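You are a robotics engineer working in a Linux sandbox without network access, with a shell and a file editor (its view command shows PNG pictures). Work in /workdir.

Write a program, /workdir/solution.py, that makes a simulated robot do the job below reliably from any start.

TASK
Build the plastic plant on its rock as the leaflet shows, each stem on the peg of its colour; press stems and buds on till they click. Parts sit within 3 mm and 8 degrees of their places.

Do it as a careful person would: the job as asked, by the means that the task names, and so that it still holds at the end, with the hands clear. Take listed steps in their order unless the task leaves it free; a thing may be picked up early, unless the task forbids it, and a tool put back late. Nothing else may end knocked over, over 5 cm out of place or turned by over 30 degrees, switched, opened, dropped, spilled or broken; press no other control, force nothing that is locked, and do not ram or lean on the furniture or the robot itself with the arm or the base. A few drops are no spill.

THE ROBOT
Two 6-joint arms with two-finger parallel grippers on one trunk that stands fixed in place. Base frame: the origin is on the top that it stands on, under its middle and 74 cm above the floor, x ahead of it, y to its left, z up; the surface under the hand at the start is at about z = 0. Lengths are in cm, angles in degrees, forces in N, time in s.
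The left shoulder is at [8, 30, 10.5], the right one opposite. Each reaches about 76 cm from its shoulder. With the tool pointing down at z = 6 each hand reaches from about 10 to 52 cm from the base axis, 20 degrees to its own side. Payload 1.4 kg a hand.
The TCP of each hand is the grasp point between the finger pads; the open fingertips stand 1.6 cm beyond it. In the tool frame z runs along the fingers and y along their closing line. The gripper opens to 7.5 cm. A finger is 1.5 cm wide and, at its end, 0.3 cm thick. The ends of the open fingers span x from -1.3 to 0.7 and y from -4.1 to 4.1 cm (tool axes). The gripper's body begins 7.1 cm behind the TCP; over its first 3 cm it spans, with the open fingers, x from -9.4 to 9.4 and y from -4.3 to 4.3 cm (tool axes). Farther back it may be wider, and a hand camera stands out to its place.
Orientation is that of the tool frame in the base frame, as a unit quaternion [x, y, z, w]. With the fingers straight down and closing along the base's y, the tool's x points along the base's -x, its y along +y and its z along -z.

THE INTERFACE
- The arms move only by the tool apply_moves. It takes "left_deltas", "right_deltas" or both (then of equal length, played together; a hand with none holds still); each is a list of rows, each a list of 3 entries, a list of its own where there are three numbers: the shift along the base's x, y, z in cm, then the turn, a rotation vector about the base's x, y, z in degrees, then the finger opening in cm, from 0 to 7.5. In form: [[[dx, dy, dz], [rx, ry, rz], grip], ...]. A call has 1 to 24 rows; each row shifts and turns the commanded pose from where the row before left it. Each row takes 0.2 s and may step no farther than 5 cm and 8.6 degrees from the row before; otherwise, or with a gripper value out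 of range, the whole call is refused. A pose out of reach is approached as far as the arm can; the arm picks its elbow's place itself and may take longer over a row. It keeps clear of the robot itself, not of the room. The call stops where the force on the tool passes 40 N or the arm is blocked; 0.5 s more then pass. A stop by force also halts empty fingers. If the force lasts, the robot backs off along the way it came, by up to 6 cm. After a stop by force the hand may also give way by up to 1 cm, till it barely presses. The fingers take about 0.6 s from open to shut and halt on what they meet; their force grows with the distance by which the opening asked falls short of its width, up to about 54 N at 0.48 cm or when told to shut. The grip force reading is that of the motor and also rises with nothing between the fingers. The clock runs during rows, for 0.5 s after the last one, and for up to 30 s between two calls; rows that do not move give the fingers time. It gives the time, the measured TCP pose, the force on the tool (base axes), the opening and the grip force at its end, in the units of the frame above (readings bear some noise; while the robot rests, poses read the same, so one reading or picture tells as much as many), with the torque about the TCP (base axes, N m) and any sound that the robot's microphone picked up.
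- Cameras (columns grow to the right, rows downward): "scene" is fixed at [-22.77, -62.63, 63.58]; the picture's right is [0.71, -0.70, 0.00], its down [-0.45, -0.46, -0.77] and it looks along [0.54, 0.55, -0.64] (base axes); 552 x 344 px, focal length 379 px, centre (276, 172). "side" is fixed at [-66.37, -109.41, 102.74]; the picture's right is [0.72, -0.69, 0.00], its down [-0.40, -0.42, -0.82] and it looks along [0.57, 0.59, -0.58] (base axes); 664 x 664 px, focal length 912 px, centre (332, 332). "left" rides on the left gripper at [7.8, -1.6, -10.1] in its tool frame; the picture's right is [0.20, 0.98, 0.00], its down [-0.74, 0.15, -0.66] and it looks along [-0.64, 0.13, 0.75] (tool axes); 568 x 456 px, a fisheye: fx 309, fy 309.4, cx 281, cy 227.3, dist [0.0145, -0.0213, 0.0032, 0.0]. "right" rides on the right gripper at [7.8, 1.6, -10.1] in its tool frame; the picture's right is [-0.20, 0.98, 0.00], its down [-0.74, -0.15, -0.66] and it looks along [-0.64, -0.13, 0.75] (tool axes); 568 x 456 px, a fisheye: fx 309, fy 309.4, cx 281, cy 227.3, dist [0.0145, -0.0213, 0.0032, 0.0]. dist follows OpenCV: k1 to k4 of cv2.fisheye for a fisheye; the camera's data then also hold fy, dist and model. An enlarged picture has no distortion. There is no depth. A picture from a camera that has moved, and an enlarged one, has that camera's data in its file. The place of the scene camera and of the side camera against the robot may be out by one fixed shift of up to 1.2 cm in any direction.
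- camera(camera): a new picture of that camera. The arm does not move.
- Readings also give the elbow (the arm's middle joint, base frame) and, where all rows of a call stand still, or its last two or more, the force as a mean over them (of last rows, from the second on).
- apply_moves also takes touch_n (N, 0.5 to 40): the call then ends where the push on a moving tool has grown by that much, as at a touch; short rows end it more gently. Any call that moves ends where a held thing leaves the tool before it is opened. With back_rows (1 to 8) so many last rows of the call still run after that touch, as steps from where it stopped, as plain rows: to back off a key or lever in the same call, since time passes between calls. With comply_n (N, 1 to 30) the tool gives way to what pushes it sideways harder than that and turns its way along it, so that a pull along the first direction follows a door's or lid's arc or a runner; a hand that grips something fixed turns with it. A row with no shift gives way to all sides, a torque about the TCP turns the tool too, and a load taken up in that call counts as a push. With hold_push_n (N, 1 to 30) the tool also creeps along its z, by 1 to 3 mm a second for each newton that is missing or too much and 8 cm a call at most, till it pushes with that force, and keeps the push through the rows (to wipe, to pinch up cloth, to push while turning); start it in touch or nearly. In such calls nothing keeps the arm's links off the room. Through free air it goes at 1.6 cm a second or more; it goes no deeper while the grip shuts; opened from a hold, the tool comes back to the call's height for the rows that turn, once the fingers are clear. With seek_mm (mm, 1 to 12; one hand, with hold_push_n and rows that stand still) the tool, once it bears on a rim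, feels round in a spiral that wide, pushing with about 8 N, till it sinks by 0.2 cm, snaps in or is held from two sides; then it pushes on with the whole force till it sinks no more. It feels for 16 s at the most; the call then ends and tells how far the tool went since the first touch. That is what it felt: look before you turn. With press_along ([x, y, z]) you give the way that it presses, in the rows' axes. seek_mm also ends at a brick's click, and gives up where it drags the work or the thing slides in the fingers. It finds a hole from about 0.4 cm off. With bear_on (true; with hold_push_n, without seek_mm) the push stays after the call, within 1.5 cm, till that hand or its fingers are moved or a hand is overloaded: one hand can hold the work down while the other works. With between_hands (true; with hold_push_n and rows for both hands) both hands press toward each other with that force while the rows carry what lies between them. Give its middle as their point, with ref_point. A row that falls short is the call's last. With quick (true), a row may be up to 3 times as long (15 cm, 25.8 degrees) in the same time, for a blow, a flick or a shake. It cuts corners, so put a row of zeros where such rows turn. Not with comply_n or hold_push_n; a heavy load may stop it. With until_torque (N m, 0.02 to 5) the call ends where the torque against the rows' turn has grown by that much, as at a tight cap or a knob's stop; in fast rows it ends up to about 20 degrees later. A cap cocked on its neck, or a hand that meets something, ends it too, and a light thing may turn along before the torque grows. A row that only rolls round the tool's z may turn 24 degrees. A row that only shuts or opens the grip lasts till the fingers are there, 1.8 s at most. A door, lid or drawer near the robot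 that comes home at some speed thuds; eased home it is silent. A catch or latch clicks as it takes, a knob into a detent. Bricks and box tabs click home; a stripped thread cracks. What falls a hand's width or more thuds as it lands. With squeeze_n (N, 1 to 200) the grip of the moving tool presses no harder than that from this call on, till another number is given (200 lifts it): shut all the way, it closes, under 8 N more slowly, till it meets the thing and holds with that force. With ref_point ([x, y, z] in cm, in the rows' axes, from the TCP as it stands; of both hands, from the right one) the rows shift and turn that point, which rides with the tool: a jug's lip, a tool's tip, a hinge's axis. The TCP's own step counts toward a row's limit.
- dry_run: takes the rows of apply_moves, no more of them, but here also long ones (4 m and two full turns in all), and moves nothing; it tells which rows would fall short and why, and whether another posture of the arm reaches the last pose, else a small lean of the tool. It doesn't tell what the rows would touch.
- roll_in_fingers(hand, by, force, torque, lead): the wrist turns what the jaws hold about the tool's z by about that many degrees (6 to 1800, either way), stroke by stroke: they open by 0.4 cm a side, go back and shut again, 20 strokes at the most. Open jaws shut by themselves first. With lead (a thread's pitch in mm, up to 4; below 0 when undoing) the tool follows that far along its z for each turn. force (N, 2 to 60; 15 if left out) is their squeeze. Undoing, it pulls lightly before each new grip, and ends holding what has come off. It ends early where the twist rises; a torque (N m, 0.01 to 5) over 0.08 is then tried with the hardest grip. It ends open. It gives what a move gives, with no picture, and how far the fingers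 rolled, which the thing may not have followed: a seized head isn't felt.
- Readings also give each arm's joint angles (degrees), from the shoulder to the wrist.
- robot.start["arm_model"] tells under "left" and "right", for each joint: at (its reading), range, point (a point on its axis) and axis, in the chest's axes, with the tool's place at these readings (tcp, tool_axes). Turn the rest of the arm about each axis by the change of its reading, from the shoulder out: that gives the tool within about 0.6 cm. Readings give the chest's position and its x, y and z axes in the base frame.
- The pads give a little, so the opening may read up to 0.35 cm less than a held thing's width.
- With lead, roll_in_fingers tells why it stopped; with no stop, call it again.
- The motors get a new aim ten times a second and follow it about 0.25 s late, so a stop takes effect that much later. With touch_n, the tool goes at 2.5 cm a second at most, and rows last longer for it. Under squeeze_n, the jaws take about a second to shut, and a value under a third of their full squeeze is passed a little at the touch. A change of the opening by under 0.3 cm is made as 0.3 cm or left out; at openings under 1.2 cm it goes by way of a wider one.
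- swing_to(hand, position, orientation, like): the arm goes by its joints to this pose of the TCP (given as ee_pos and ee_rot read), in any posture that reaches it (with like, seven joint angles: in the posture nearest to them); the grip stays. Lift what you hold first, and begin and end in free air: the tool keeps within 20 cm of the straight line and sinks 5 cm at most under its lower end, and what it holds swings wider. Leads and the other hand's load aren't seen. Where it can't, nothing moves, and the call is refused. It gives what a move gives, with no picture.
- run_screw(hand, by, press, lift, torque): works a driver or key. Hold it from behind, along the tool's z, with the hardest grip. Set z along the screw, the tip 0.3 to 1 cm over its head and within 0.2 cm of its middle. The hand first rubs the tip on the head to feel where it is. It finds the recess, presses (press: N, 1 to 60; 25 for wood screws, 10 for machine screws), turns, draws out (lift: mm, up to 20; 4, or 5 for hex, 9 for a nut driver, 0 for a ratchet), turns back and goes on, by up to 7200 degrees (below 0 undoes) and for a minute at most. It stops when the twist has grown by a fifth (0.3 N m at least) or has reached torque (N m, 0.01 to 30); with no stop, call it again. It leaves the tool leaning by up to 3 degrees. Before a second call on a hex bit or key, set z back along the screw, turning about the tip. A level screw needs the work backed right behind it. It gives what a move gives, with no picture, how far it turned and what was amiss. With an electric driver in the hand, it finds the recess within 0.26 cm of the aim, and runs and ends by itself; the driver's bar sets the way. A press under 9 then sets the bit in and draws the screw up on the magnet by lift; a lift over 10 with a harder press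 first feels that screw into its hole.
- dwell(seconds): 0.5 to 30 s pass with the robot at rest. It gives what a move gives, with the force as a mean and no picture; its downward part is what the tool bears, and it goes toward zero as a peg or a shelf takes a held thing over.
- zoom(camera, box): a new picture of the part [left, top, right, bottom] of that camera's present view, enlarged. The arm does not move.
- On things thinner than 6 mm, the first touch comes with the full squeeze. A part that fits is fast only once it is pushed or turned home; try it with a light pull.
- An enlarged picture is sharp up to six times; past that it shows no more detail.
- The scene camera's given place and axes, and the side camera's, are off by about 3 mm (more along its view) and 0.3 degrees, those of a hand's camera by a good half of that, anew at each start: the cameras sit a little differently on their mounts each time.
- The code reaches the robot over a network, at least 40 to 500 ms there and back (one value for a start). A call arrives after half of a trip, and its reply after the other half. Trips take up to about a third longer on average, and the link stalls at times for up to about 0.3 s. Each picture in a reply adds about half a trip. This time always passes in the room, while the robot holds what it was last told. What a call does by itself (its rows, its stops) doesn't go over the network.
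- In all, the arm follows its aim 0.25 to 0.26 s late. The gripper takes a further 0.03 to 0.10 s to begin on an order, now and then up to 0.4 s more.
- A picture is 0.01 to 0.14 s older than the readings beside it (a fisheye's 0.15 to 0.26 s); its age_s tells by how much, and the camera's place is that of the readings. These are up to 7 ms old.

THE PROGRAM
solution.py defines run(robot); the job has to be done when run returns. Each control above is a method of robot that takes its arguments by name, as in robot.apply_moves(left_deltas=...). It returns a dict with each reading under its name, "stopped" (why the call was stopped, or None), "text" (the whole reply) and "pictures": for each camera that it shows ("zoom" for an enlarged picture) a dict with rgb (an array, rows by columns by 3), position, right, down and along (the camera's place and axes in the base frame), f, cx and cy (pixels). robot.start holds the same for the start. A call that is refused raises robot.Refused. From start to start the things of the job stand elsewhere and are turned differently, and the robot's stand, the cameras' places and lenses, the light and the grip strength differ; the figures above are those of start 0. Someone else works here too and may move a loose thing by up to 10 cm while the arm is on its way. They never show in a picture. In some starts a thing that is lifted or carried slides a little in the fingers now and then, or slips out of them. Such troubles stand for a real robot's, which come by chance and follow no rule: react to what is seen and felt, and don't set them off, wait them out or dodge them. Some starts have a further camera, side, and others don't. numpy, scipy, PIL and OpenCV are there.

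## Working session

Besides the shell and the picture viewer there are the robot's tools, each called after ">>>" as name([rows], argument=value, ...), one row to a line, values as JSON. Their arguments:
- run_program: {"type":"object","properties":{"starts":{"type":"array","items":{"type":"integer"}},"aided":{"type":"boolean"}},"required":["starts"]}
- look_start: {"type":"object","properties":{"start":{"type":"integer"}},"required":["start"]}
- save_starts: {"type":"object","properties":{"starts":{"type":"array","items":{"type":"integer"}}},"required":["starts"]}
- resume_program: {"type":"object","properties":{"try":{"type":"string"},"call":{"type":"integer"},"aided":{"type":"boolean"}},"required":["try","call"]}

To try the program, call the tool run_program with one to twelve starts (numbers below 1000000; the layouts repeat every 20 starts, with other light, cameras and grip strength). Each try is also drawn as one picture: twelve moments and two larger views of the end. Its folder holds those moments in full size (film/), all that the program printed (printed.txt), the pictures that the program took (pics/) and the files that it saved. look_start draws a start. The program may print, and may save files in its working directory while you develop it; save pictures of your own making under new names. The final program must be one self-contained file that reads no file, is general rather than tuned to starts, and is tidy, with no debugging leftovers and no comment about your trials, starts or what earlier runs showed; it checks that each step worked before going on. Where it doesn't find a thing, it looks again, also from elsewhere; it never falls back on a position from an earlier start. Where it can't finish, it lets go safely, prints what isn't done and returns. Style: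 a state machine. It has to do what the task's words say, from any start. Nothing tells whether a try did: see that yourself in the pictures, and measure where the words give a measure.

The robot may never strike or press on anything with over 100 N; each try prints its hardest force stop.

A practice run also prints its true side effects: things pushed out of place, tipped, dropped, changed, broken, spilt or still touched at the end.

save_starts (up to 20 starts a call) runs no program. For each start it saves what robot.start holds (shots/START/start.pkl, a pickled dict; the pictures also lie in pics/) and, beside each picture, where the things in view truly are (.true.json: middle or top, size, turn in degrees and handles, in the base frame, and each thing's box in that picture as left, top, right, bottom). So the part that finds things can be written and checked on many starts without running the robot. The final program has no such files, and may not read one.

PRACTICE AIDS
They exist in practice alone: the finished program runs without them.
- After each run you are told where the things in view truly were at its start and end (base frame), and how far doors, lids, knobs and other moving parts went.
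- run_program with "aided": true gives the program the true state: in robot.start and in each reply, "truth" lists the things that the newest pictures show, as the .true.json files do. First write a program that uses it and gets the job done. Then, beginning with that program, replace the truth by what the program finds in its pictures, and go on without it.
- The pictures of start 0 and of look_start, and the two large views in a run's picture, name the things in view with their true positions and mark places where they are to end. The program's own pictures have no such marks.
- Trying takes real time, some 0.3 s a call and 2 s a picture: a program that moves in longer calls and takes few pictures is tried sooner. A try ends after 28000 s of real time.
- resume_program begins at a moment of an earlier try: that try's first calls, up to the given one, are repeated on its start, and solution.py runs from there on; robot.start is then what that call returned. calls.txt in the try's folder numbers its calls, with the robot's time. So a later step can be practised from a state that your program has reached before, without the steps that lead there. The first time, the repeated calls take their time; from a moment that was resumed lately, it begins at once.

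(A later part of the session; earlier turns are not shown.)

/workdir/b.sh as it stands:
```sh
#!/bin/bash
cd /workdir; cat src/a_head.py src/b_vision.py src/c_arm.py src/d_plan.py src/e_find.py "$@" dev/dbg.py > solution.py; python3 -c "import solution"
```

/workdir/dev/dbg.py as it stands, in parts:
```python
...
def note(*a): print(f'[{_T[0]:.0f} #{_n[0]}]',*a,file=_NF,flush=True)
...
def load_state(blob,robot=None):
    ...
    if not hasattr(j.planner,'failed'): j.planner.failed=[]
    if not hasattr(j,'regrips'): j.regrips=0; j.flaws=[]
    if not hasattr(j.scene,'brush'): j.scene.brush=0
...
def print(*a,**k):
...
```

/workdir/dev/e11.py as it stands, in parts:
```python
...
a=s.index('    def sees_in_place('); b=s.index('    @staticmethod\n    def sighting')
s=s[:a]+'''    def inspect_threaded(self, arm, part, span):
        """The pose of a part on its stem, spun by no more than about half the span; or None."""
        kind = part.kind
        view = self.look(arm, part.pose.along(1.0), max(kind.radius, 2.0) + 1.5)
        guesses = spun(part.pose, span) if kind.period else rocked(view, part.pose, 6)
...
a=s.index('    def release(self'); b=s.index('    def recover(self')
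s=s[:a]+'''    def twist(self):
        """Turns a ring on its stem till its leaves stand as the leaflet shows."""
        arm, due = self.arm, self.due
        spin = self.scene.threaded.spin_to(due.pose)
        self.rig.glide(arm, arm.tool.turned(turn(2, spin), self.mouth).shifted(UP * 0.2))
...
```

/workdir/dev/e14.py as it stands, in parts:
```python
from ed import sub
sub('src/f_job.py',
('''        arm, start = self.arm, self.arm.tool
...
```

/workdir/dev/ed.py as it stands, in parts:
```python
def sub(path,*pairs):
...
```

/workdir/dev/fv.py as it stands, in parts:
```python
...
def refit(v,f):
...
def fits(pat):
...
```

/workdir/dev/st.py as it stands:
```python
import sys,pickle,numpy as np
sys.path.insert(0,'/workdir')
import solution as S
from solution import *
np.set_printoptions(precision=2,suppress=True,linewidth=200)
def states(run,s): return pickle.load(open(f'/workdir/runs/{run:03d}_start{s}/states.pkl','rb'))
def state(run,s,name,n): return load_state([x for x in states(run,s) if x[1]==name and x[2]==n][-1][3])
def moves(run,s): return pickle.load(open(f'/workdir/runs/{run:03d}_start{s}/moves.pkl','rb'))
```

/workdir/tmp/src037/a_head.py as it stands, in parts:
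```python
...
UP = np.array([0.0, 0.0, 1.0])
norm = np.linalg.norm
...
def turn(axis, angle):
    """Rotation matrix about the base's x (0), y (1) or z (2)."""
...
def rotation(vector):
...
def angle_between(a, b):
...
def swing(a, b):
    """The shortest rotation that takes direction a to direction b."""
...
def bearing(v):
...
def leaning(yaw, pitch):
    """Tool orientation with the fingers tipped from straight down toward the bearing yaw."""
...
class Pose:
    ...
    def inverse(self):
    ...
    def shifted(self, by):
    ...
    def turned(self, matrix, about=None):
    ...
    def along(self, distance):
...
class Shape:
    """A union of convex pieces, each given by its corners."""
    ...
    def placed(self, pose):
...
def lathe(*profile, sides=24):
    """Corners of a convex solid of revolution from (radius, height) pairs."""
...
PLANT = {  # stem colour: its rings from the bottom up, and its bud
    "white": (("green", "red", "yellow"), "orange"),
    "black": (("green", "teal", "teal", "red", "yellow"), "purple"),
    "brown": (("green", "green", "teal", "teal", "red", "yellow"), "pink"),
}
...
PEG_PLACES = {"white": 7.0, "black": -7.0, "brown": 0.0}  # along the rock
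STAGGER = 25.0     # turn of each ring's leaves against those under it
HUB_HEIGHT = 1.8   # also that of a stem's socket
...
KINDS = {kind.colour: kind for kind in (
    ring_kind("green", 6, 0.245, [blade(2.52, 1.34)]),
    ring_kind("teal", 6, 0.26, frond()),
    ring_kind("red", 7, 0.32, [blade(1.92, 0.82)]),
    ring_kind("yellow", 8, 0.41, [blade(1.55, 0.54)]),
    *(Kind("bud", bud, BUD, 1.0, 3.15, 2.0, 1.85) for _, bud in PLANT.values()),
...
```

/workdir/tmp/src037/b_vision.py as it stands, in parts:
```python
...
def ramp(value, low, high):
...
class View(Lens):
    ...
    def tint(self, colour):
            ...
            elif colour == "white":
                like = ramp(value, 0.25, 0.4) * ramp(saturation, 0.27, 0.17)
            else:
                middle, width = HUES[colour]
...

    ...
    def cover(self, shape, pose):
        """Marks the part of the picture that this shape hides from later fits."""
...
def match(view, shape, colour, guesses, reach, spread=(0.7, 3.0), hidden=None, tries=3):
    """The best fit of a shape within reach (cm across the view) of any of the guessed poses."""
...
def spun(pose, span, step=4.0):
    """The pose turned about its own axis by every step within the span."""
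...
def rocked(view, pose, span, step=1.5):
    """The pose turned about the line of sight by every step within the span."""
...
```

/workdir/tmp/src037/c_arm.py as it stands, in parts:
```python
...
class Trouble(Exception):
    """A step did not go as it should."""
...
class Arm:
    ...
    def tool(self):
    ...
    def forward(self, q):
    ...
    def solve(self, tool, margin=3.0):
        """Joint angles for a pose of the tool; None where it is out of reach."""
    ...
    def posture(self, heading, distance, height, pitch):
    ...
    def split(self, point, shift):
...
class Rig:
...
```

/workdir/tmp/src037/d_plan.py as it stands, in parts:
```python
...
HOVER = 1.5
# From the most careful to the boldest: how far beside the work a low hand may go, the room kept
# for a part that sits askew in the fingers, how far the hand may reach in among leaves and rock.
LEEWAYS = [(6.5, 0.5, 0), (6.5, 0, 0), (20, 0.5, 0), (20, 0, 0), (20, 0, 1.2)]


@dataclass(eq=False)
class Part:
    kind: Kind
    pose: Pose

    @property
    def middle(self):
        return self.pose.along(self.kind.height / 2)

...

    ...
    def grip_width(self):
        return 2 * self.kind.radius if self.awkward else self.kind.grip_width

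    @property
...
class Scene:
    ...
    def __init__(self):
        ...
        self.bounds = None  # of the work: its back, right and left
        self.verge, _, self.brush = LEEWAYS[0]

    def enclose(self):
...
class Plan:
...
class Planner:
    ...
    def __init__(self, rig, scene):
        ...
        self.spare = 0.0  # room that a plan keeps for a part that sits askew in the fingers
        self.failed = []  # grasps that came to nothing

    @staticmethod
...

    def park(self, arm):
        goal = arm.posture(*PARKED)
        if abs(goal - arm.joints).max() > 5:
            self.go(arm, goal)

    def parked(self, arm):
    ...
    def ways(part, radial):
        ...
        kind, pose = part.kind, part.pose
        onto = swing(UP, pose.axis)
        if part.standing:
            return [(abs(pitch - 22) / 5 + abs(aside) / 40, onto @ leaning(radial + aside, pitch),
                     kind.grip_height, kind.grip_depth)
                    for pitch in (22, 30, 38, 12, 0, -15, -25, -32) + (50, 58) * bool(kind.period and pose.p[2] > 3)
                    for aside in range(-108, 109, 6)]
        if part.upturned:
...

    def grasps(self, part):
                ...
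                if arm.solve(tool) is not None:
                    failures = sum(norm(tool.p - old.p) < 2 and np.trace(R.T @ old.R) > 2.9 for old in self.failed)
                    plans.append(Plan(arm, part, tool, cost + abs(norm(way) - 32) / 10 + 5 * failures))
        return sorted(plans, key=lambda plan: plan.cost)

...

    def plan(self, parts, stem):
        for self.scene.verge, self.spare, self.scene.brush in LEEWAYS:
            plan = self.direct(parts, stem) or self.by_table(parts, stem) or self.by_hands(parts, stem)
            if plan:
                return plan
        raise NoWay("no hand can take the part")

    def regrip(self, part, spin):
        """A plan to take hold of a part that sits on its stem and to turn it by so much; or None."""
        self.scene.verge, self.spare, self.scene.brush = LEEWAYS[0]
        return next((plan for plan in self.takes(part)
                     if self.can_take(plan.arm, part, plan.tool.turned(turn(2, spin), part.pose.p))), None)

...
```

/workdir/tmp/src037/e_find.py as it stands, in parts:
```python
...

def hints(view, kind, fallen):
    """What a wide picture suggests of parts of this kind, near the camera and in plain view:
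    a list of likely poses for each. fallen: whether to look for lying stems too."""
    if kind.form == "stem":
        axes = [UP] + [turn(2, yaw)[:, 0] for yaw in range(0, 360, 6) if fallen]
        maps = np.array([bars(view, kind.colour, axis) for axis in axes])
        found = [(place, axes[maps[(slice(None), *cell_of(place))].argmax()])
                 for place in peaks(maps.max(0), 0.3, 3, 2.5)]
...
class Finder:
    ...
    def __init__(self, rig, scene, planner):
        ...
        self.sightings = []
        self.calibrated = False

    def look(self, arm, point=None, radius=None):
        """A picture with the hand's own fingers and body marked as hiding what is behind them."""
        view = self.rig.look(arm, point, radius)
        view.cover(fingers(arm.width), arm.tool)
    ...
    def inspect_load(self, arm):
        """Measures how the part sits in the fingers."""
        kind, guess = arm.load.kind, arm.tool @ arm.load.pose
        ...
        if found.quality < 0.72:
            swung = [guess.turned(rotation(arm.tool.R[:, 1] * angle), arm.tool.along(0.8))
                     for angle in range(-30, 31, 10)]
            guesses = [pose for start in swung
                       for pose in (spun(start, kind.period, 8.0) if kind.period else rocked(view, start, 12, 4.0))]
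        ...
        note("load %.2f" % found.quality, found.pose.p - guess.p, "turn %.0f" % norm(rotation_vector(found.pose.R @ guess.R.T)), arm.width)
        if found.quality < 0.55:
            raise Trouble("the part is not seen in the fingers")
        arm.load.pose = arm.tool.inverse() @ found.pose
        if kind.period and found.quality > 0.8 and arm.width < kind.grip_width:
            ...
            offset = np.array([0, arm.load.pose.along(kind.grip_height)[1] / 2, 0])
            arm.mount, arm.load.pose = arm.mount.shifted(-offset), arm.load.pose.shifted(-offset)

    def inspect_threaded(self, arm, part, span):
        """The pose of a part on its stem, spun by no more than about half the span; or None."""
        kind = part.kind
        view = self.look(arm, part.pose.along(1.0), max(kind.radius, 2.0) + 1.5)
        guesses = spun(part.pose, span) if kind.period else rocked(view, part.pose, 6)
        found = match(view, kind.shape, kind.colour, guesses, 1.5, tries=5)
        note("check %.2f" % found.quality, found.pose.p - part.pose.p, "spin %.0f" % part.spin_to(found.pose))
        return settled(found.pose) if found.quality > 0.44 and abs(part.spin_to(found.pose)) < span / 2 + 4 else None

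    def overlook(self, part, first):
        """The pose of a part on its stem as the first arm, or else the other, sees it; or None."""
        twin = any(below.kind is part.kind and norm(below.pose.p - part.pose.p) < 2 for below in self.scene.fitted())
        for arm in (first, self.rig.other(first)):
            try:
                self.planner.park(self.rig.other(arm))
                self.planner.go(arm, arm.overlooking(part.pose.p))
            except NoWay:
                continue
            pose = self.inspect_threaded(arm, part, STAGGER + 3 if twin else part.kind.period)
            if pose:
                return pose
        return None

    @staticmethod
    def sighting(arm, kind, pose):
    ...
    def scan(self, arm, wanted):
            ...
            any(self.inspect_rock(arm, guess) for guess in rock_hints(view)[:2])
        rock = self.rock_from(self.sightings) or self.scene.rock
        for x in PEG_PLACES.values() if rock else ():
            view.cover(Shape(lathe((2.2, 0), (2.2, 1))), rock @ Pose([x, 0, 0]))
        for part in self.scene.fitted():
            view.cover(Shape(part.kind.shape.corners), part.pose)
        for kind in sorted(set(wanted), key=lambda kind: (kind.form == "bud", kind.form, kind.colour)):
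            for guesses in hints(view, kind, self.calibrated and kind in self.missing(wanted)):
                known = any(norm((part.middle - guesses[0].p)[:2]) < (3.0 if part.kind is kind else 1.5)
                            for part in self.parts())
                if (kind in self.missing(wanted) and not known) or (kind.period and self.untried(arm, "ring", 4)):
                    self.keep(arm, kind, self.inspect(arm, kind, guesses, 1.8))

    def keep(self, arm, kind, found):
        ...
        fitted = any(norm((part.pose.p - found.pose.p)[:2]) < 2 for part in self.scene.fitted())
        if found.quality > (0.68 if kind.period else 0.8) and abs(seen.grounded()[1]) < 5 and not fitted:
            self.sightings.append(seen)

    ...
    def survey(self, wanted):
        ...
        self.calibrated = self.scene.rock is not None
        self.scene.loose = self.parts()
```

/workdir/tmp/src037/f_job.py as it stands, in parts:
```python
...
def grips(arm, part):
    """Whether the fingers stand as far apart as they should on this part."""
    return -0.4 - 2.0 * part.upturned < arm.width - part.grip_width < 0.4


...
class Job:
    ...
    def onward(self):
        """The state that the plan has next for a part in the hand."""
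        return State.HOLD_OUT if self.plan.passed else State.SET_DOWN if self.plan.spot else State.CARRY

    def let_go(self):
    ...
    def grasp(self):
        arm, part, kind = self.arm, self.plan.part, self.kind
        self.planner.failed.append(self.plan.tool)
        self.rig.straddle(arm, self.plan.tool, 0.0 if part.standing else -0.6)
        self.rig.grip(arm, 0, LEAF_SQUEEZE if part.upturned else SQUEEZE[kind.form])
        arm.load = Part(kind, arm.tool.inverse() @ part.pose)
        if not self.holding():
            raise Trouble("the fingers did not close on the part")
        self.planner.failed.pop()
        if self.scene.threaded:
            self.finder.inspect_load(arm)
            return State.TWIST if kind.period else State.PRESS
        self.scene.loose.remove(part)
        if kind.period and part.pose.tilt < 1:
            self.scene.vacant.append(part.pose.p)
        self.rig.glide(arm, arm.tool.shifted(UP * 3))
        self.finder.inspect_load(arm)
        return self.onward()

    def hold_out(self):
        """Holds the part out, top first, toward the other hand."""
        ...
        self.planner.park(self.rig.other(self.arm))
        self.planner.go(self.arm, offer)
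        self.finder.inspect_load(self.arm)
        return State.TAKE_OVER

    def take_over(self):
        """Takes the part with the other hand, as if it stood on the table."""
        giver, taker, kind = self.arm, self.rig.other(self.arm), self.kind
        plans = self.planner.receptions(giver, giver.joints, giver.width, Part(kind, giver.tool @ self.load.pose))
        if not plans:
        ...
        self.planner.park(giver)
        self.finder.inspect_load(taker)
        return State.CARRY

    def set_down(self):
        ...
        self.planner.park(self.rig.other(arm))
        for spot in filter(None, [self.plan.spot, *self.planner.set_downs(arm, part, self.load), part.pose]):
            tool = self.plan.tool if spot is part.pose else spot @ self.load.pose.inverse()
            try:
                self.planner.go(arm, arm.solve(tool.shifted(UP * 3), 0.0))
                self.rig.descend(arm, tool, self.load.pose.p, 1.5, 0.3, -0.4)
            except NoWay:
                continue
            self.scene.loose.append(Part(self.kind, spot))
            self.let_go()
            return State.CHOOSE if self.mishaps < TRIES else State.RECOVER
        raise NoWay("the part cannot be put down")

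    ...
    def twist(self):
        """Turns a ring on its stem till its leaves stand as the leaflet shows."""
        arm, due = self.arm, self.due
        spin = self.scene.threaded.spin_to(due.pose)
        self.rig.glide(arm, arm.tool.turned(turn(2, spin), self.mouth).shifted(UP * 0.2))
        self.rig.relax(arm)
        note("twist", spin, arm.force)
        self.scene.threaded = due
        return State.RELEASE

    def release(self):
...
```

```bash
cd /workdir/runs; for f in 02[7-9]*/log.txt 03[0-6]*/log.txt; do awk -v f=$f '/^\[[0-9]+ #[0-9]+\] [A-Z_]+( |$)/{st=$3} /APPROACH/{a=$0} /out of reach, app/{print f, st, substr(a,index(a,"APPROACH")+9,55), substr($0,index($0,"(row")+8,50)}' $f; done | uniq | cut -c1-200 | head -12; cd ../dev; cat > q5.py <<'E'
from fv import *
j=state(37,49,'choose',245); j.planner.permitted=lambda p:True
j.plan=j.planner.plan([p for p in j.scene.loose if p.kind is j.kind],j.stem); a=j.arm; o=j.rig.other(a)
q=j.planner.stand_off(a,j.plan.tool,2.6); print(q,a.forward(q).p)
for h in(0,-15,-30):
    qo=o.posture(h,20,22,30); c,r,_=j.planner.body(o,qo,7.5); c2,r2,n=j.planner.body(a,q,2.6)
    D=norm(c[:,None]-c2,axis=-1)-r[:,None]-r2; i,k=np.unravel_index(D.argmin(),D.shape); print(h,D.min(),c[i],c2[k],o.forward(qo).p)
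j=state(37,49,'grasp',157); a=j.arm; print(a.joints,a.solve(j.plan.tool),j.plan.tool.p,a.forward(a.joints).p)
E
python3 q5.py
```

```text
028_start25/log.txt GRASP brown red right [ 10.53 -41.25   0.41] pitch 22  the arm would meet the robot's body; short by 0.4 
028_start25/log.txt GRASP brown red right [ 10.54 -41.26   0.41] pitch 22  the arm would meet the robot's body; short by 0.4 
028_start25/log.txt GRASP brown red right [ 10.52 -41.26   0.41] pitch 22  the arm would meet the robot's body; short by 0.4 
028_start25/log.txt GRASP brown red right [ 10.55 -41.26   0.41] pitch 22  the arm would meet the robot's body; short by 0.4 
028_start25/log.txt GRASP brown red right [ 10.54 -41.25   0.41] pitch 22  the arm would meet the robot's body; short by 0.4 
028_start25/log.txt GRASP brown red right [ 10.51 -41.21   0.41] pitch 22  the arm would meet the robot's body; short by 0.5 
028_start26/log.txt RELEASE black black left [ 46.8  -10.5    0.42] pitch 38  the arm would meet the robot's body; short by 0.8 
031_start37/log.txt SET_DOWN black purple right [ 38.87 -21.2    1.15] pitch -80 spo the arm can't take that pose from this posture; sh
[66.27 42.8  59.61 57.51 99.18 23.58] [ 26.81 -15.08   6.45]
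0 3.20782674900447 [ 27.09 -25.68  20.76] [ 27.82 -22.19  19.43] [ 26. -30.  22.]
-15 8.201880177254143 [ 25.86 -30.44  21.77] [ 27.82 -22.19  19.43] [ 25.32 -35.18  22.  ]
-30 11.429768098794987 [ 23.2  -31.62  26.45] [ 27.82 -22.19  19.43] [ 23.32 -40.    22.  ]
[-10.73 -24.31 137.88  44.98  92.92   6.5 ] [-13.38 -24.13 144.64  37.55  91.66   4.11] [25.68 34.85  3.39] [26.28 34.2   6.29]
```

```bash
cd /workdir/dev; cat > e16.py <<'E'
from ed import sub
sub('src/b_vision.py',
('''                like = ramp(value, 0.25, 0.4) * ramp(saturation, 0.27, 0.17)
''','''                dim = np.clip(np.median(value) / 2, 0.14, 0.25)
                like = ramp(value, dim, 1.6 * dim) * ramp(saturation, 0.27, 0.17)
'''))
sub('src/d_plan.py',
('''# From the most careful to the boldest: how far beside the work a low hand may go, the room kept
# for a part that sits askew in the fingers, how far the hand may reach in among leaves and rock.
LEEWAYS = [(6.5, 0.5, 0), (6.5, 0, 0), (20, 0.5, 0), (20, 0, 0), (20, 0, 1.2)]
''','''# From the most careful to the boldest: how far beside the work a low hand may go, the room kept
# for a part that sits askew in the fingers, how far the hand may reach in among leaves and rock,
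# and whether a fallen part may be pinched anyhow.
LEEWAYS = [(6.5, 0.5, 0, False), (6.5, 0, 0, False), (20, 0.5, 0, False), (20, 0, 0, True),
           (20, 0, 1.2, True)]
'''),
('''    kind: Kind
    pose: Pose

    @property
    def middle''','''    kind: Kind
    pose: Pose
    rough: bool = False  # whether it is pinched anyhow, only to be put in a better place

    @property
    def middle'''),
('''        return 2 * self.kind.radius if self.awkward else self.kind.grip_width
''','''        if self.rough:
            return max(2 * self.kind.radius, self.kind.height)
        return 2 * self.kind.radius if self.awkward else self.kind.grip_width
'''),
('''        self.verge, _, self.brush = LEEWAYS[0]
''','''        self.verge, _, self.brush, _ = LEEWAYS[0]
'''),
('''        self.failed = []  # grasps that came to nothing
''','''        self.failed = []  # the arms and tool poses of grasps that came to nothing
'''),
('''    def park(self, arm):
        goal = arm.posture(*PARKED)
        if abs(goal - arm.joints).max() > 5:
            self.go(arm, goal)
''','''    def park(self, arm, outward=0.0):
        goal = arm.posture(-outward, *PARKED[1:])
        if abs(goal - arm.joints).max() > 5:
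            self.go(arm, goal)

    def make_room(self, arm, place):
        """Parks the other arm, and farther out if this one is to reach across to a place."""
        self.park(self.rig.other(arm), np.clip(3 * (arm.sign * place[1] - 6), 0, 25))
'''),
('''        onto = swing(UP, pose.axis)
        if part.standing:
''','''        onto = swing(UP, pose.axis)
        if part.rough:
            return [(abs(pitch - 15) / 15 + abs(aside) / 40, leaning(radial + aside, pitch), kind.height / 2, 1.2)
                    for pitch in (15, 0, 30, 45, -15, -30) for aside in range(-120, 121, 12)]
        if part.standing:
'''),
('''                    failures = sum(norm(tool.p - old.p) < 2 and np.trace(R.T @ old.R) > 2.9 for old in self.failed)
                    plans.append(Plan(arm, part, tool, cost + abs(norm(way) - 32) / 10 + 5 * failures))
''','''                    cost += sum(2.5 + 4 * (np.trace(R.T @ old.R) > 2.9)
                                for tried, old in self.failed if tried is arm and norm(tool.p - old.p) < 2)
                    plans.append(Plan(arm, part, tool, cost + abs(norm(way) - 32) / 10))
'''),
('''    def plan(self, parts, stem):
        for self.scene.verge, self.spare, self.scene.brush in LEEWAYS:
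            plan = self.direct(parts, stem) or self.by_table(parts, stem) or self.by_hands(parts, stem)
            if plan:
                return plan
''','''    def by_pinch(self, parts):
        """A plan that only gets one of these parts out of a tight place; or None."""
        for part in (part for part in parts if not part.standing and part.kind.form != "stem"):
            part.rough = True
            for plan in islice(self.takes(part), 8):
                if any(self.set_downs(plan.arm, part, plan.load)):
                    return plan
            part.rough = False
        return None

    def plan(self, parts, stem):
        for part in parts:
            part.rough = False
        for self.scene.verge, self.spare, self.scene.brush, anyhow in LEEWAYS:
            plan = (self.direct(parts, stem) or self.by_table(parts, stem) or self.by_hands(parts, stem)
                    or anyhow and self.by_pinch(parts))
            if plan:
                return plan
'''),
('''        self.scene.verge, self.spare, self.scene.brush = LEEWAYS[0]
''','''        self.scene.verge, self.spare, self.scene.brush, _ = LEEWAYS[0]
'''))
sub('src/e_find.py',
('''def hints(view, kind, fallen):
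    """What a wide picture suggests of parts of this kind, near the camera and in plain view:
    a list of likely poses for each. fallen: whether to look for lying stems too."""
    if kind.form == "stem":
        axes = [UP] + [turn(2, yaw)[:, 0] for yaw in range(0, 360, 6) if fallen]
        maps = np.array([bars(view, kind.colour, axis) for axis in axes])
''','''def hints(view, kind, fallen_at=None):
    """What a wide picture suggests of parts of this kind, near the camera and in plain view:
    a list of likely poses for each. fallen_at: a place near which to look for a lying stem."""
    if kind.form == "stem":
        axes = [UP] if fallen_at is None else [turn(2, yaw)[:, 0] for yaw in range(0, 360, 6)]
        maps = np.array([bars(view, kind.colour, axis) for axis in axes])
        if fallen_at is not None:
            maps *= norm((GROUND - fallen_at)[..., :2], axis=-1) < 18
'''),
('''        self.calibrated = False

''','''        self.calibrated = False
        self.traces = {}    # where each stem was last seen or held
        self.fruitless = 0  # surveys in a row that did not find the next part

'''),
('''        """Measures how the part sits in the fingers."""''','''        """Measures how the part sits in the fingers; returns whether it is seen there."""'''),
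('''            swung = [guess.turned(rotation(arm.tool.R[:, 1] * angle), arm.tool.along(0.8))
                     for angle in range(-30, 31, 10)]
''','''            slid = [guess.shifted(-guess.axis * way) for way in range(4 if kind.form == "stem" else 1)]
            swung = [start.turned(rotation(arm.tool.R[:, 1] * angle), arm.tool.along(0.8))
                     for start in slid for angle in range(-30, 31, 10)]
'''),
('''        if found.quality < 0.55:
            raise Trouble("the part is not seen in the fingers")
        arm.load.pose''','''        if found.quality < (0.5 if kind.period else 0.58):
            return False
        arm.load.pose'''),
('''arm.load.pose.shifted(-offset)

    def inspect_threaded(self, arm, part, span):
        """The pose of a part on its stem, spun by no more than about half the span; or None."""
        kind = part.kind
        view = self.look(arm, part.pose.along(1.0), max(kind.radius, 2.0) + 1.5)
        guesses = spun(part.pose, span) if kind.period else rocked(view, part.pose, 6)
        found = match(view, kind.shape, kind.colour, guesses, 1.5, tries=5)
        note("check %.2f" % found.quality, found.pose.p - part.pose.p, "spin %.0f" % part.spin_to(found.pose))
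        return settled(found.pose) if found.quality > 0.44 and abs(part.spin_to(found.pose)) < span / 2 + 4 else None
''','''arm.load.pose.shifted(-offset)
        return True

    def inspect_threaded(self, arm, part, *spans):
        """The pose of a part on its stem, looked for within one span of spins after another; or None."""
        kind = part.kind
        view = self.look(arm, part.pose.along(1.0), max(kind.radius, 2.0) + 1.5)
        for span in spans:
            guesses = spun(part.pose, span) if kind.period else rocked(view, part.pose, 6)
            found = match(view, kind.shape, kind.colour, guesses, 1.5, tries=5)
            note("check %.2f" % found.quality, found.pose.p - part.pose.p, "spin %.0f" % part.spin_to(found.pose))
            if found.quality > (0.44 if kind.period else 0.55) and self.tops(view, part, found.pose):
                return settled(found.pose)
        return None

    def tops(self, view, part, pose):
        """Whether the part seen at this pose is not just the like one that belongs under it."""
        for below in self.scene.fitted():
            if below.kind is part.kind and norm(below.pose.p - part.pose.p) < 2:
                guess = below.pose.shifted(pose.p - part.pose.p)
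                above = part.kind.shape.placed(guess.inverse() @ pose)
                found = match(view, part.kind.shape, part.kind.colour, spun(guess, 16), 0.4, hidden=above)
                note("twin %.2f" % found.quality)
                return found.quality > 0.4
        return True
'''),
('''        twin = any(below.kind is part.kind and norm(below.pose.p - part.pose.p) < 2 for below in self.scene.fitted())
''',''),
('''            pose = self.inspect_threaded(arm, part, STAGGER + 3 if twin else part.kind.period)
''','''            pose = self.inspect_threaded(arm, part, part.kind.period, STAGGER)
'''),
('''        rock = self.rock_from(self.sightings) or self.scene.rock
        for x in PEG_PLACES.values() if rock else ():
            view.cover(Shape(lathe((2.2, 0), (2.2, 1))), rock @ Pose([x, 0, 0]))
        for part in self.scene.fitted():
            view.cover(Shape(part.kind.shape.corners), part.pose)
        for kind in sorted(set(wanted), key=lambda kind: (kind.form == "bud", kind.form, kind.colour)):
            for guesses in hints(view, kind, self.calibrated and kind in self.missing(wanted)):
''','''        for part in self.scene.fitted():
            view.cover(Shape(part.kind.shape.corners), part.pose)
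        fallen = {kind: hints(view, kind, self.traces[kind]) for kind in self.missing(wanted) if kind in self.traces}
        rock = self.rock_from(self.sightings) or self.scene.rock
        for x in PEG_PLACES.values() if rock else ():
            view.cover(Shape(lathe((2.2, 0), (2.2, 1))), rock @ Pose([x, 0, 0]))
        for kind in sorted(set(wanted), key=lambda kind: (kind.form == "bud", kind.form, kind.colour)):
            for guesses in hints(view, kind) + fallen.get(kind, []):
'''),
('''        if found.quality > (0.68 if kind.period else 0.8) and abs(seen.grounded()[1]) < 5 and not fitted:
''','''        least = 0.68 if kind.period else 0.92 if Part(kind, found.pose).awkward else 0.8
        if found.quality > least - 0.04 * min(self.fruitless, 3) and abs(seen.grounded()[1]) < 5 and not fitted:
'''),
('''        self.scene.loose = self.parts()
''','''        self.scene.loose = self.parts()
        self.fruitless = 0 if any(part.kind is wanted[0] for part in self.scene.loose) else self.fruitless + 1
        for part in self.scene.loose:
            self.trace(part)

    def trace(self, part):
        """Remembers a stem's place, since one that falls is looked for near there."""
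        if part.kind.form == "stem":
            self.traces[part.kind] = part.pose.p
'''))
sub('src/f_job.py',
('''    return -0.4 - 2.0 * part.upturned < arm.width - part.grip_width < 0.4
''','''    least = 0.9 if part.rough else max(0.15, part.grip_width - 0.4 - 2.0 * part.upturned)
    return least < arm.width < part.grip_width + 0.4
'''),
('''        return State.HOLD_OUT if self.plan.passed else State.SET_DOWN if self.plan.spot else State.CARRY
''','''        if self.plan.spot or self.plan.part.rough:
            return State.SET_DOWN
        return State.HOLD_OUT if self.plan.passed else State.CARRY

    def see_load(self):
        if not self.finder.inspect_load(self.arm):
            raise Trouble("the part is not seen in the fingers")
'''),
('''        self.planner.park(self.rig.other(arm))
        arm.opening = part.opening
''','''        self.planner.failed.append((arm, self.plan.tool))
        self.planner.make_room(arm, part.pose.p)
        arm.opening = part.opening
'''),
('''        self.planner.failed.append(self.plan.tool)
''',''),
('''        if not self.holding():
            raise Trouble("the fingers did not close on the part")
        self.planner.failed.pop()
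        if self.scene.threaded:
            self.finder.inspect_load(arm)
            return State.TWIST if kind.period else State.PRESS
''','''        part.rough |= part.upturned and not self.holding()
        if not self.holding():
            raise Trouble("the fingers did not close on the part")
        self.planner.failed.pop()
        if self.scene.threaded and kind.period:
            return State.TWIST
        if self.scene.threaded:
            self.finder.inspect_load(arm)
            return State.PRESS
'''),
('''        self.rig.glide(arm, arm.tool.shifted(UP * 3))
        self.finder.inspect_load(arm)
        return self.onward()
''','''        self.rig.glide(arm, arm.tool.shifted(UP * 3))
        if not part.rough:
            self.see_load()
        return self.onward()
'''),
('''        self.planner.go(self.arm, offer)
        self.finder.inspect_load(self.arm)
''','''        self.planner.go(self.arm, offer)
        self.see_load()
'''),
('''        self.finder.inspect_load(taker)
''','''        self.see_load()
'''),
('''        self.planner.park(self.rig.other(arm))
        for spot in filter(None, [self.plan.spot, *self.planner.set_downs(arm, part, self.load), part.pose]):
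            tool = self.plan.tool if spot is part.pose else spot @ self.load.pose.inverse()
            try:
''','''        for spot in filter(None, [self.plan.spot, *self.planner.set_downs(arm, part, self.load), part.pose]):
            tool = self.plan.tool if spot is part.pose else spot @ self.load.pose.inverse()
            try:
                self.planner.make_room(arm, spot.p)
'''),
('''            self.scene.loose.append(Part(self.kind, spot))
''','''            self.scene.loose.append(Part(self.kind, spot))
            self.finder.trace(self.scene.loose[-1])
            self.mishaps += part.rough
'''),
('''        arm, due = self.arm, self.due
        spin = self.scene.threaded.spin_to(due.pose)
        self.rig.glide(arm, arm.tool.turned(turn(2, spin), self.mouth).shifted(UP * 0.2))
        self.rig.relax(arm)
        note("twist", spin, arm.force)
        self.scene.threaded = due
        return State.RELEASE
''','''        arm, ring = self.arm, self.scene.threaded
        self.rig.glide(arm, arm.tool.shifted(UP * 0.3))
        for attempt in range(3):
            if angle_between(arm.tool.axis, -UP) < 45:  # else the camera sees the leaves edge-on
                ring.pose = self.finder.inspect_threaded(arm, ring, 40) or ring.pose
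            spin = ring.spin_to(self.due.pose)
            note("twist", spin, arm.force)
            if abs(spin) < 1.5:
                break
            self.rig.glide(arm, arm.tool.turned(turn(2, spin), self.mouth))
            self.rig.relax(arm)
            ring.pose = ring.pose.turned(turn(2, spin))
        return State.RELEASE
'''),
('''            self.finder.inspect_load(self.arm)
            return self.onward()
        if self.load:
            self.let_go()
        if self.scene.threaded and (self.rig.clicked or self.seen_on_stem()):
            return State.CONFIRM
''','''            return self.onward() if self.finder.inspect_load(self.arm) else State.SET_DOWN
        if self.load:
            lost = Part(self.kind, self.arm.tool @ self.load.pose)
            self.finder.trace(lost)
            self.let_go()
            if norm((lost.pose.p - self.due.pose.p)[:2]) < 8 and self.seen_on_stem():
                return State.CONFIRM
        if self.scene.threaded and (self.rig.clicked or self.seen_on_stem()):
            return State.CONFIRM
'''))
sub('dev/dbg.py',('''    if not hasattr(j,'regrips')''','''    j.planner.failed=[f for f in j.planner.failed if isinstance(f,tuple)]
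    if not hasattr(j.finder,'traces'): j.finder.traces={}; j.finder.fruitless=0
    if not hasattr(j,'regrips')'''))
E
python3 e16.py; cd ..; ./b.sh src/f_job.py; grep -n "sightings = \[\]" src/e_find.py
```

```text
163:        self.sightings = []
328:        self.sightings = []
```

```bash
cd /workdir/dev; cat > e17.py <<'E'
from ed import sub
sub('src/e_find.py',
('''            if found.quality > (0.44 if kind.period else 0.55) and self.tops(view, part, found.pose):
''','''            in_place = norm(found.pose.p - part.pose.p) < 1.8 and found.pose.tilt < 15
            if in_place and found.quality > (0.44 if kind.period else 0.55) and self.tops(view, kind, found.pose):
'''),
('''    def tops(self, view, part, pose):
        """Whether the part seen at this pose is not just the like one that belongs under it."""
        for below in self.scene.fitted():
            if below.kind is part.kind and norm(below.pose.p - part.pose.p) < 2:
                guess = below.pose.shifted(pose.p - part.pose.p)
                above = part.kind.shape.placed(guess.inverse() @ pose)
                found = match(view, part.kind.shape, part.kind.colour, spun(guess, 16), 0.4, hidden=above)
''','''    def tops(self, view, kind, pose):
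        """Whether a ring seen at this pose is not just the like one that is already on that stem."""
        for below in (self.scene.fitted([stem])[-1] for stem in PLANT if self.scene.built[stem]):
            if below.kind is kind and norm((below.pose.p - pose.p)[:2]) < 3:
                guess = Pose(pose.along(-HUB_HEIGHT), swing(UP, pose.axis) @ below.pose.R)
                above = kind.shape.placed(guess.inverse() @ pose)
                found = match(view, kind.shape, kind.colour, spun(guess, 16), 0.5, hidden=above)
'''))
E
python3 e17.py; cd ..; ./b.sh src/f_job.py; cd dev; cat > q6.py <<'E'
from fv import *
for d,f in fits('037_start43'):
    if 76<f['n']<=203 and f['colour']=='white' and f['pieces'] is not None and len(f['pieces'])==2 and len(f['pieces'][1])==48 and f['pieces'][0][:,2].max()>1 and f['q']>.7:
        p=Pose(*f['pose']); print('  ',f['n'],'%.2f'%f['q'],'%.2f'%refit(view(d,f),f).quality,p.p,'tilt %.0f'%p.tilt,'yaw %.0f'%bearing(p.axis),'cam',f['cam'][0])
E
python3 q6.py; cat > q7.py <<'E'
from fv import *
import sys
S.match=S._match
# threaded checks: positives for twins, negatives (first of twins seen as second; next colour expected)
R=[]
for pat in sys.argv[1:]:
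  for d in sorted(glob.glob('/workdir/runs/'+pat)):
    F={}
    for f in pickle.load(open(d+'/fits.pkl','rb')): F.setdefault(f['n'],f)
    for c,name,n,blob in pickle.load(open(d+'/states.pkl','rb')):
        if name!='choose' or n not in F or F[n]['reach']!=1.5: continue
        j=load_state(blob); f=F[n]
        if not j.plan or not KINDS[f['colour']].period: continue
        g=Pose(*f['guesses'][len(f['guesses'])//2]); stem=min(PLANT,key=lambda s:norm((j.scene.seat(s,0).p-g.p)[:2])); b=j.scene.built[stem]; kind=b[-1]
        if kind.colour!=f['colour']: continue
        v=view(d,f); j.finder.look=lambda *a:v; out=[]; S.note=lambda *a:out.append(a[0])
        if b[-2] is kind:
            b.pop(); part=Part(kind,j.scene.seat(stem,len(b))); r=j.finder.inspect_threaded(j.arm,part,kind.period,STAGGER); tag='twin+'
        elif len(b)<len(PLANT[stem][0])+1 and PLANT[stem][0][len(b)-1]==kind.colour:
            part=Part(kind,j.scene.seat(stem,len(b))); r=j.finder.inspect_threaded(j.arm,part,kind.period,STAGGER); tag='twin-'
        else: continue
        print(tag,d[14:17]+':'+d.split('start')[1],n,kind.colour,'%.2f'%f['q'],None if r is None else '%.0f/%.0f'%(part.spin_to(r),part.spin_to(Pose(*f['pose']))),*out)
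E
python3 q7.py '031_*' '037_*' | sort | cut -c1-150
```

```text
   92 0.96 0.98 [ 45.79 -21.76   1.07] tilt 86 yaw -4 cam [ 14.27 -19.59  28.77]
   109 0.75 0.84 [ 45.82 -22.89  -0.28] tilt 82 yaw -22 cam [ 38.88 -19.51  15.24]
   126 0.93 0.97 [ 46.45 -21.85   0.58] tilt 80 yaw -4 cam [ 14.14 -19.57  28.7 ]
   139 0.89 0.97 [ 45.78 -22.76   0.3 ] tilt 83 yaw -19 cam [ 37.49 -19.83  14.72]
   155 0.92 0.98 [ 46.19 -21.84   0.73] tilt 82 yaw -4 cam [ 14.23 -19.64  28.92]
   171 0.88 0.95 [ 45.73 -22.71   0.15] tilt 79 yaw -20 cam [ 38.23 -19.72  15.15]
   187 0.87 0.98 [ 46.26 -21.74   0.69] tilt 83 yaw -3 cam [ 14.17 -19.83  28.71]
   203 0.82 0.94 [ 45.73 -22.79   0.14] tilt 79 yaw -18 cam [ 38.3  -19.64  15.2 ]
twin+ 031:34 110 green 0.55 -25/-3 check 0.54 twin 0.54
twin+ 031:34 152 teal 0.65 -1/-1 check 0.67 twin 0.10 check 0.65 twin 0.75
twin+ 031:34 168 teal 0.64 0/0 check 0.55 twin 0.12 check 0.51 twin 0.71
twin+ 031:36 110 green 0.49 1/1 check 0.54 twin 0.11 check 0.47 twin 0.94
twin+ 031:36 130 teal 0.63 -3/-3 check 0.66 twin 0.09 check 0.56 twin 0.80
twin+ 031:36 152 teal 0.70 0/0 check 0.57 twin 0.14 check 0.47 twin 0.74
twin+ 031:37 111 green 0.49 0/0 check 0.54 twin 0.09 check 0.44 twin 0.93
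twin+ 031:37 129 teal 0.63 -1/-1 check 0.58 twin 0.08 check 0.55 twin 0.69
twin+ 031:37 147 teal 0.65 None check 0.45 twin 0.10 check 0.43
twin+ 031:38 107 green 0.50 1/1 check 0.53 check 0.53 twin 0.93
twin+ 031:38 125 teal 0.62 -1/-0 check 0.64 twin 0.11 check 0.53 twin 0.76
twin+ 031:38 145 teal 0.65 0/0 check 0.50 twin 0.14 check 0.49 twin 0.64
twin+ 031:39 109 green 0.50 1/1 check 0.54 twin 0.15 check 0.48 twin 0.93
twin+ 031:39 127 teal 0.61 -1/-1 check 0.62 twin 0.10 check 0.55 twin 0.76
twin+ 031:39 147 teal 0.69 0/0 check 0.54 twin 0.12 check 0.47 twin 0.68
twin+ 031:42 131 green 0.48 2/2 check 0.55 twin 0.11 check 0.50 twin 0.93
twin+ 031:42 153 teal 0.61 3/3 check 0.66 check 0.59 twin 0.76
twin+ 031:42 173 teal 0.63 1/0 check 0.53 twin 0.10 check 0.46 twin 0.67
twin+ 031:45 125 green 0.48 -0/-0 check 0.58 twin 0.10 check 0.48 twin 0.91
twin+ 031:45 147 teal 0.59 2/2 check 0.67 twin 0.09 check 0.47 twin 0.81
twin+ 031:45 165 teal 0.68 1/1 check 0.50 twin 0.08 check 0.46 twin 0.62
twin+ 031:48 129 green 0.51 1/0 check 0.55 twin 0.94
twin+ 031:48 149 teal 0.60 -1/-1 check 0.60 twin 0.09 check 0.50 twin 0.72
twin+ 031:48 171 teal 0.65 1/1 check 0.49 twin 0.58
twin+ 037:40 167 green 0.70 -11/-11 check 0.66 twin 0.97
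twin+ 037:40 191 teal 0.65 -1/-1 check 0.63 check 0.57 twin 0.71
twin+ 037:40 213 teal 0.70 0/-0 check 0.57 twin 0.08 check 0.52 twin 0.71
twin+ 037:43 299 green 0.57 0/0 check 0.57 twin 0.13 check 0.55 twin 0.94
twin+ 037:43 341 teal 0.65 -1/-1 check 0.69 twin 0.09 check 0.66 twin 0.80
twin+ 037:43 363 teal 0.68 0/-0 check 0.53 twin 0.14 check 0.51 twin 0.70
twin+ 037:46 418 green 0.58 3/3 check 0.58 check 0.58 twin 0.98
twin+ 037:46 454 teal 0.69 -2/-2 check 0.69 twin 0.64
twin+ 037:47 194 green 0.49 1/1 check 0.56 twin 0.11 check 0.46 twin 0.94
twin+ 037:47 244 teal 0.61 -1/-1 check 0.64 twin 0.09 check 0.50 twin 0.76
twin+ 037:47 272 teal 0.69 1/1 check 0.52 twin 0.12 check 0.48 twin 0.67
twin+ 037:49 136 green 0.53 0/0 check 0.54 twin 0.93
twin+ 037:49 156 teal 0.61 -1/-1 check 0.64 twin 0.10 check 0.59 twin 0.74
twin+ 037:49 245 teal 0.67 -1/-1 check 0.55 twin 0.16 check 0.52 twin 0.74
twin+ 037:55 379 green 0.51 1/0 check 0.63 check 0.49 twin 0.52
twin+ 037:55 425 teal 0.68 -1/-1 check 0.68 twin 0.79
twin+ 037:55 448 teal 0.69 None check 0.49 check 0.49
twin- 031:34 101 green 0.95 None check 0.94 check 0.94
twin- 031:34 143 teal 0.83 None check 0.83 check 0.35
twin- 031:34 161 teal 0.79 None check 0.72 twin 0.18 check 0.38
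twin- 031:36 101 green 0.94 None check 0.94 check 0.94
twin- 031:36 121 teal 0.87 None check 0.78 twin 0.08 check 0.35
twin- 031:36 139 teal 0.86 None check 0.71 twin 0.15 check 0.28
twin- 031:37 102 green 0.94 None check 0.91 check 0.91
twin- 031:37 120 teal 0.78 None check 0.73 twin 0.08 check 0.30
twin- 031:37 138 teal 0.76 None check 0.63 twin 0.13 check 0.28
twin- 031:38 116 teal 0.84 None check 0.77 twin 0.08 check 0.33
twin- 031:38 134 teal 0.79 None check 0.67 twin 0.14 check 0.20
twin- 031:38 98 green 0.95 None check 0.95 check 0.95
twin- 031:39 118 teal 0.85 None check 0.79 twin 0.08 check 0.29
twin- 031:39 138 teal 0.83 None check 0.69 twin 0.14 check 0.20
twin- 031:39 98 green 0.95 None check 0.95 check 0.95
twin- 031:42 118 green 0.95 None check 0.95 check 0.95
twin- 031:42 142 teal 0.81 None check 0.78 check 0.48 twin 0.18
twin- 031:42 162 teal 0.73 None check 0.64 twin 0.13 check 0.27
twin- 031:45 116 green 0.96 None check 0.95 check 0.95
twin- 031:45 134 teal 0.85 None check 0.83 twin 0.07 check 0.24
twin- 031:45 156 teal 0.82 None check 0.68 twin 0.08 check 0.27
twin- 031:48 138 teal 0.79 None check 0.76 twin 0.08 check 0.32
twin- 031:48 158 teal 0.74 None check 0.60 twin 0.12 check 0.22
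twin- 031:48 94 green 0.94 None check 0.95 check 0.94
twin- 037:40 116 green 0.96 None check 0.96 twin 0.12 check 0.96 twin 0.11
twin- 037:40 176 teal 0.83 None check 0.79 twin 0.08 check 0.18
twin- 037:40 204 teal 0.83 None check 0.72 twin 0.07 check 0.40
twin- 037:43 283 green 0.95 None check 0.95 check 0.95
twin- 037:43 332 teal 0.85 None check 0.85 check 0.30
twin- 037:43 352 teal 0.83 None check 0.70 twin 0.14 check 0.24
twin- 037:46 407 green 0.96 None check 0.96 check 0.96
twin- 037:46 445 teal 0.69 -25/-25 check 0.69 twin 0.74
twin- 037:47 157 green 0.95 None check 0.93 check 0.93
twin- 037:47 207 teal 0.86 None check 0.77 twin 0.08 check 0.22
twin- 037:47 255 teal 0.83 None check 0.63 twin 0.13 check 0.31
twin- 037:49 123 green 0.95 None check 0.95 check 0.95
twin- 037:49 147 teal 0.83 None check 0.81 twin 0.07 check 0.34
twin- 037:49 203 teal 0.82 None check 0.80 twin 0.14 check 0.33
twin- 037:55 370 green 0.70 -25/-26 check 0.70 twin 0.08 check 0.68 twin 0.97
twin- 037:55 388 teal 0.83 None check 0.84 twin 0.08 check 0.36
twin- 037:55 437 teal 0.80 None check 0.64 twin 0.12 check 0.40
```

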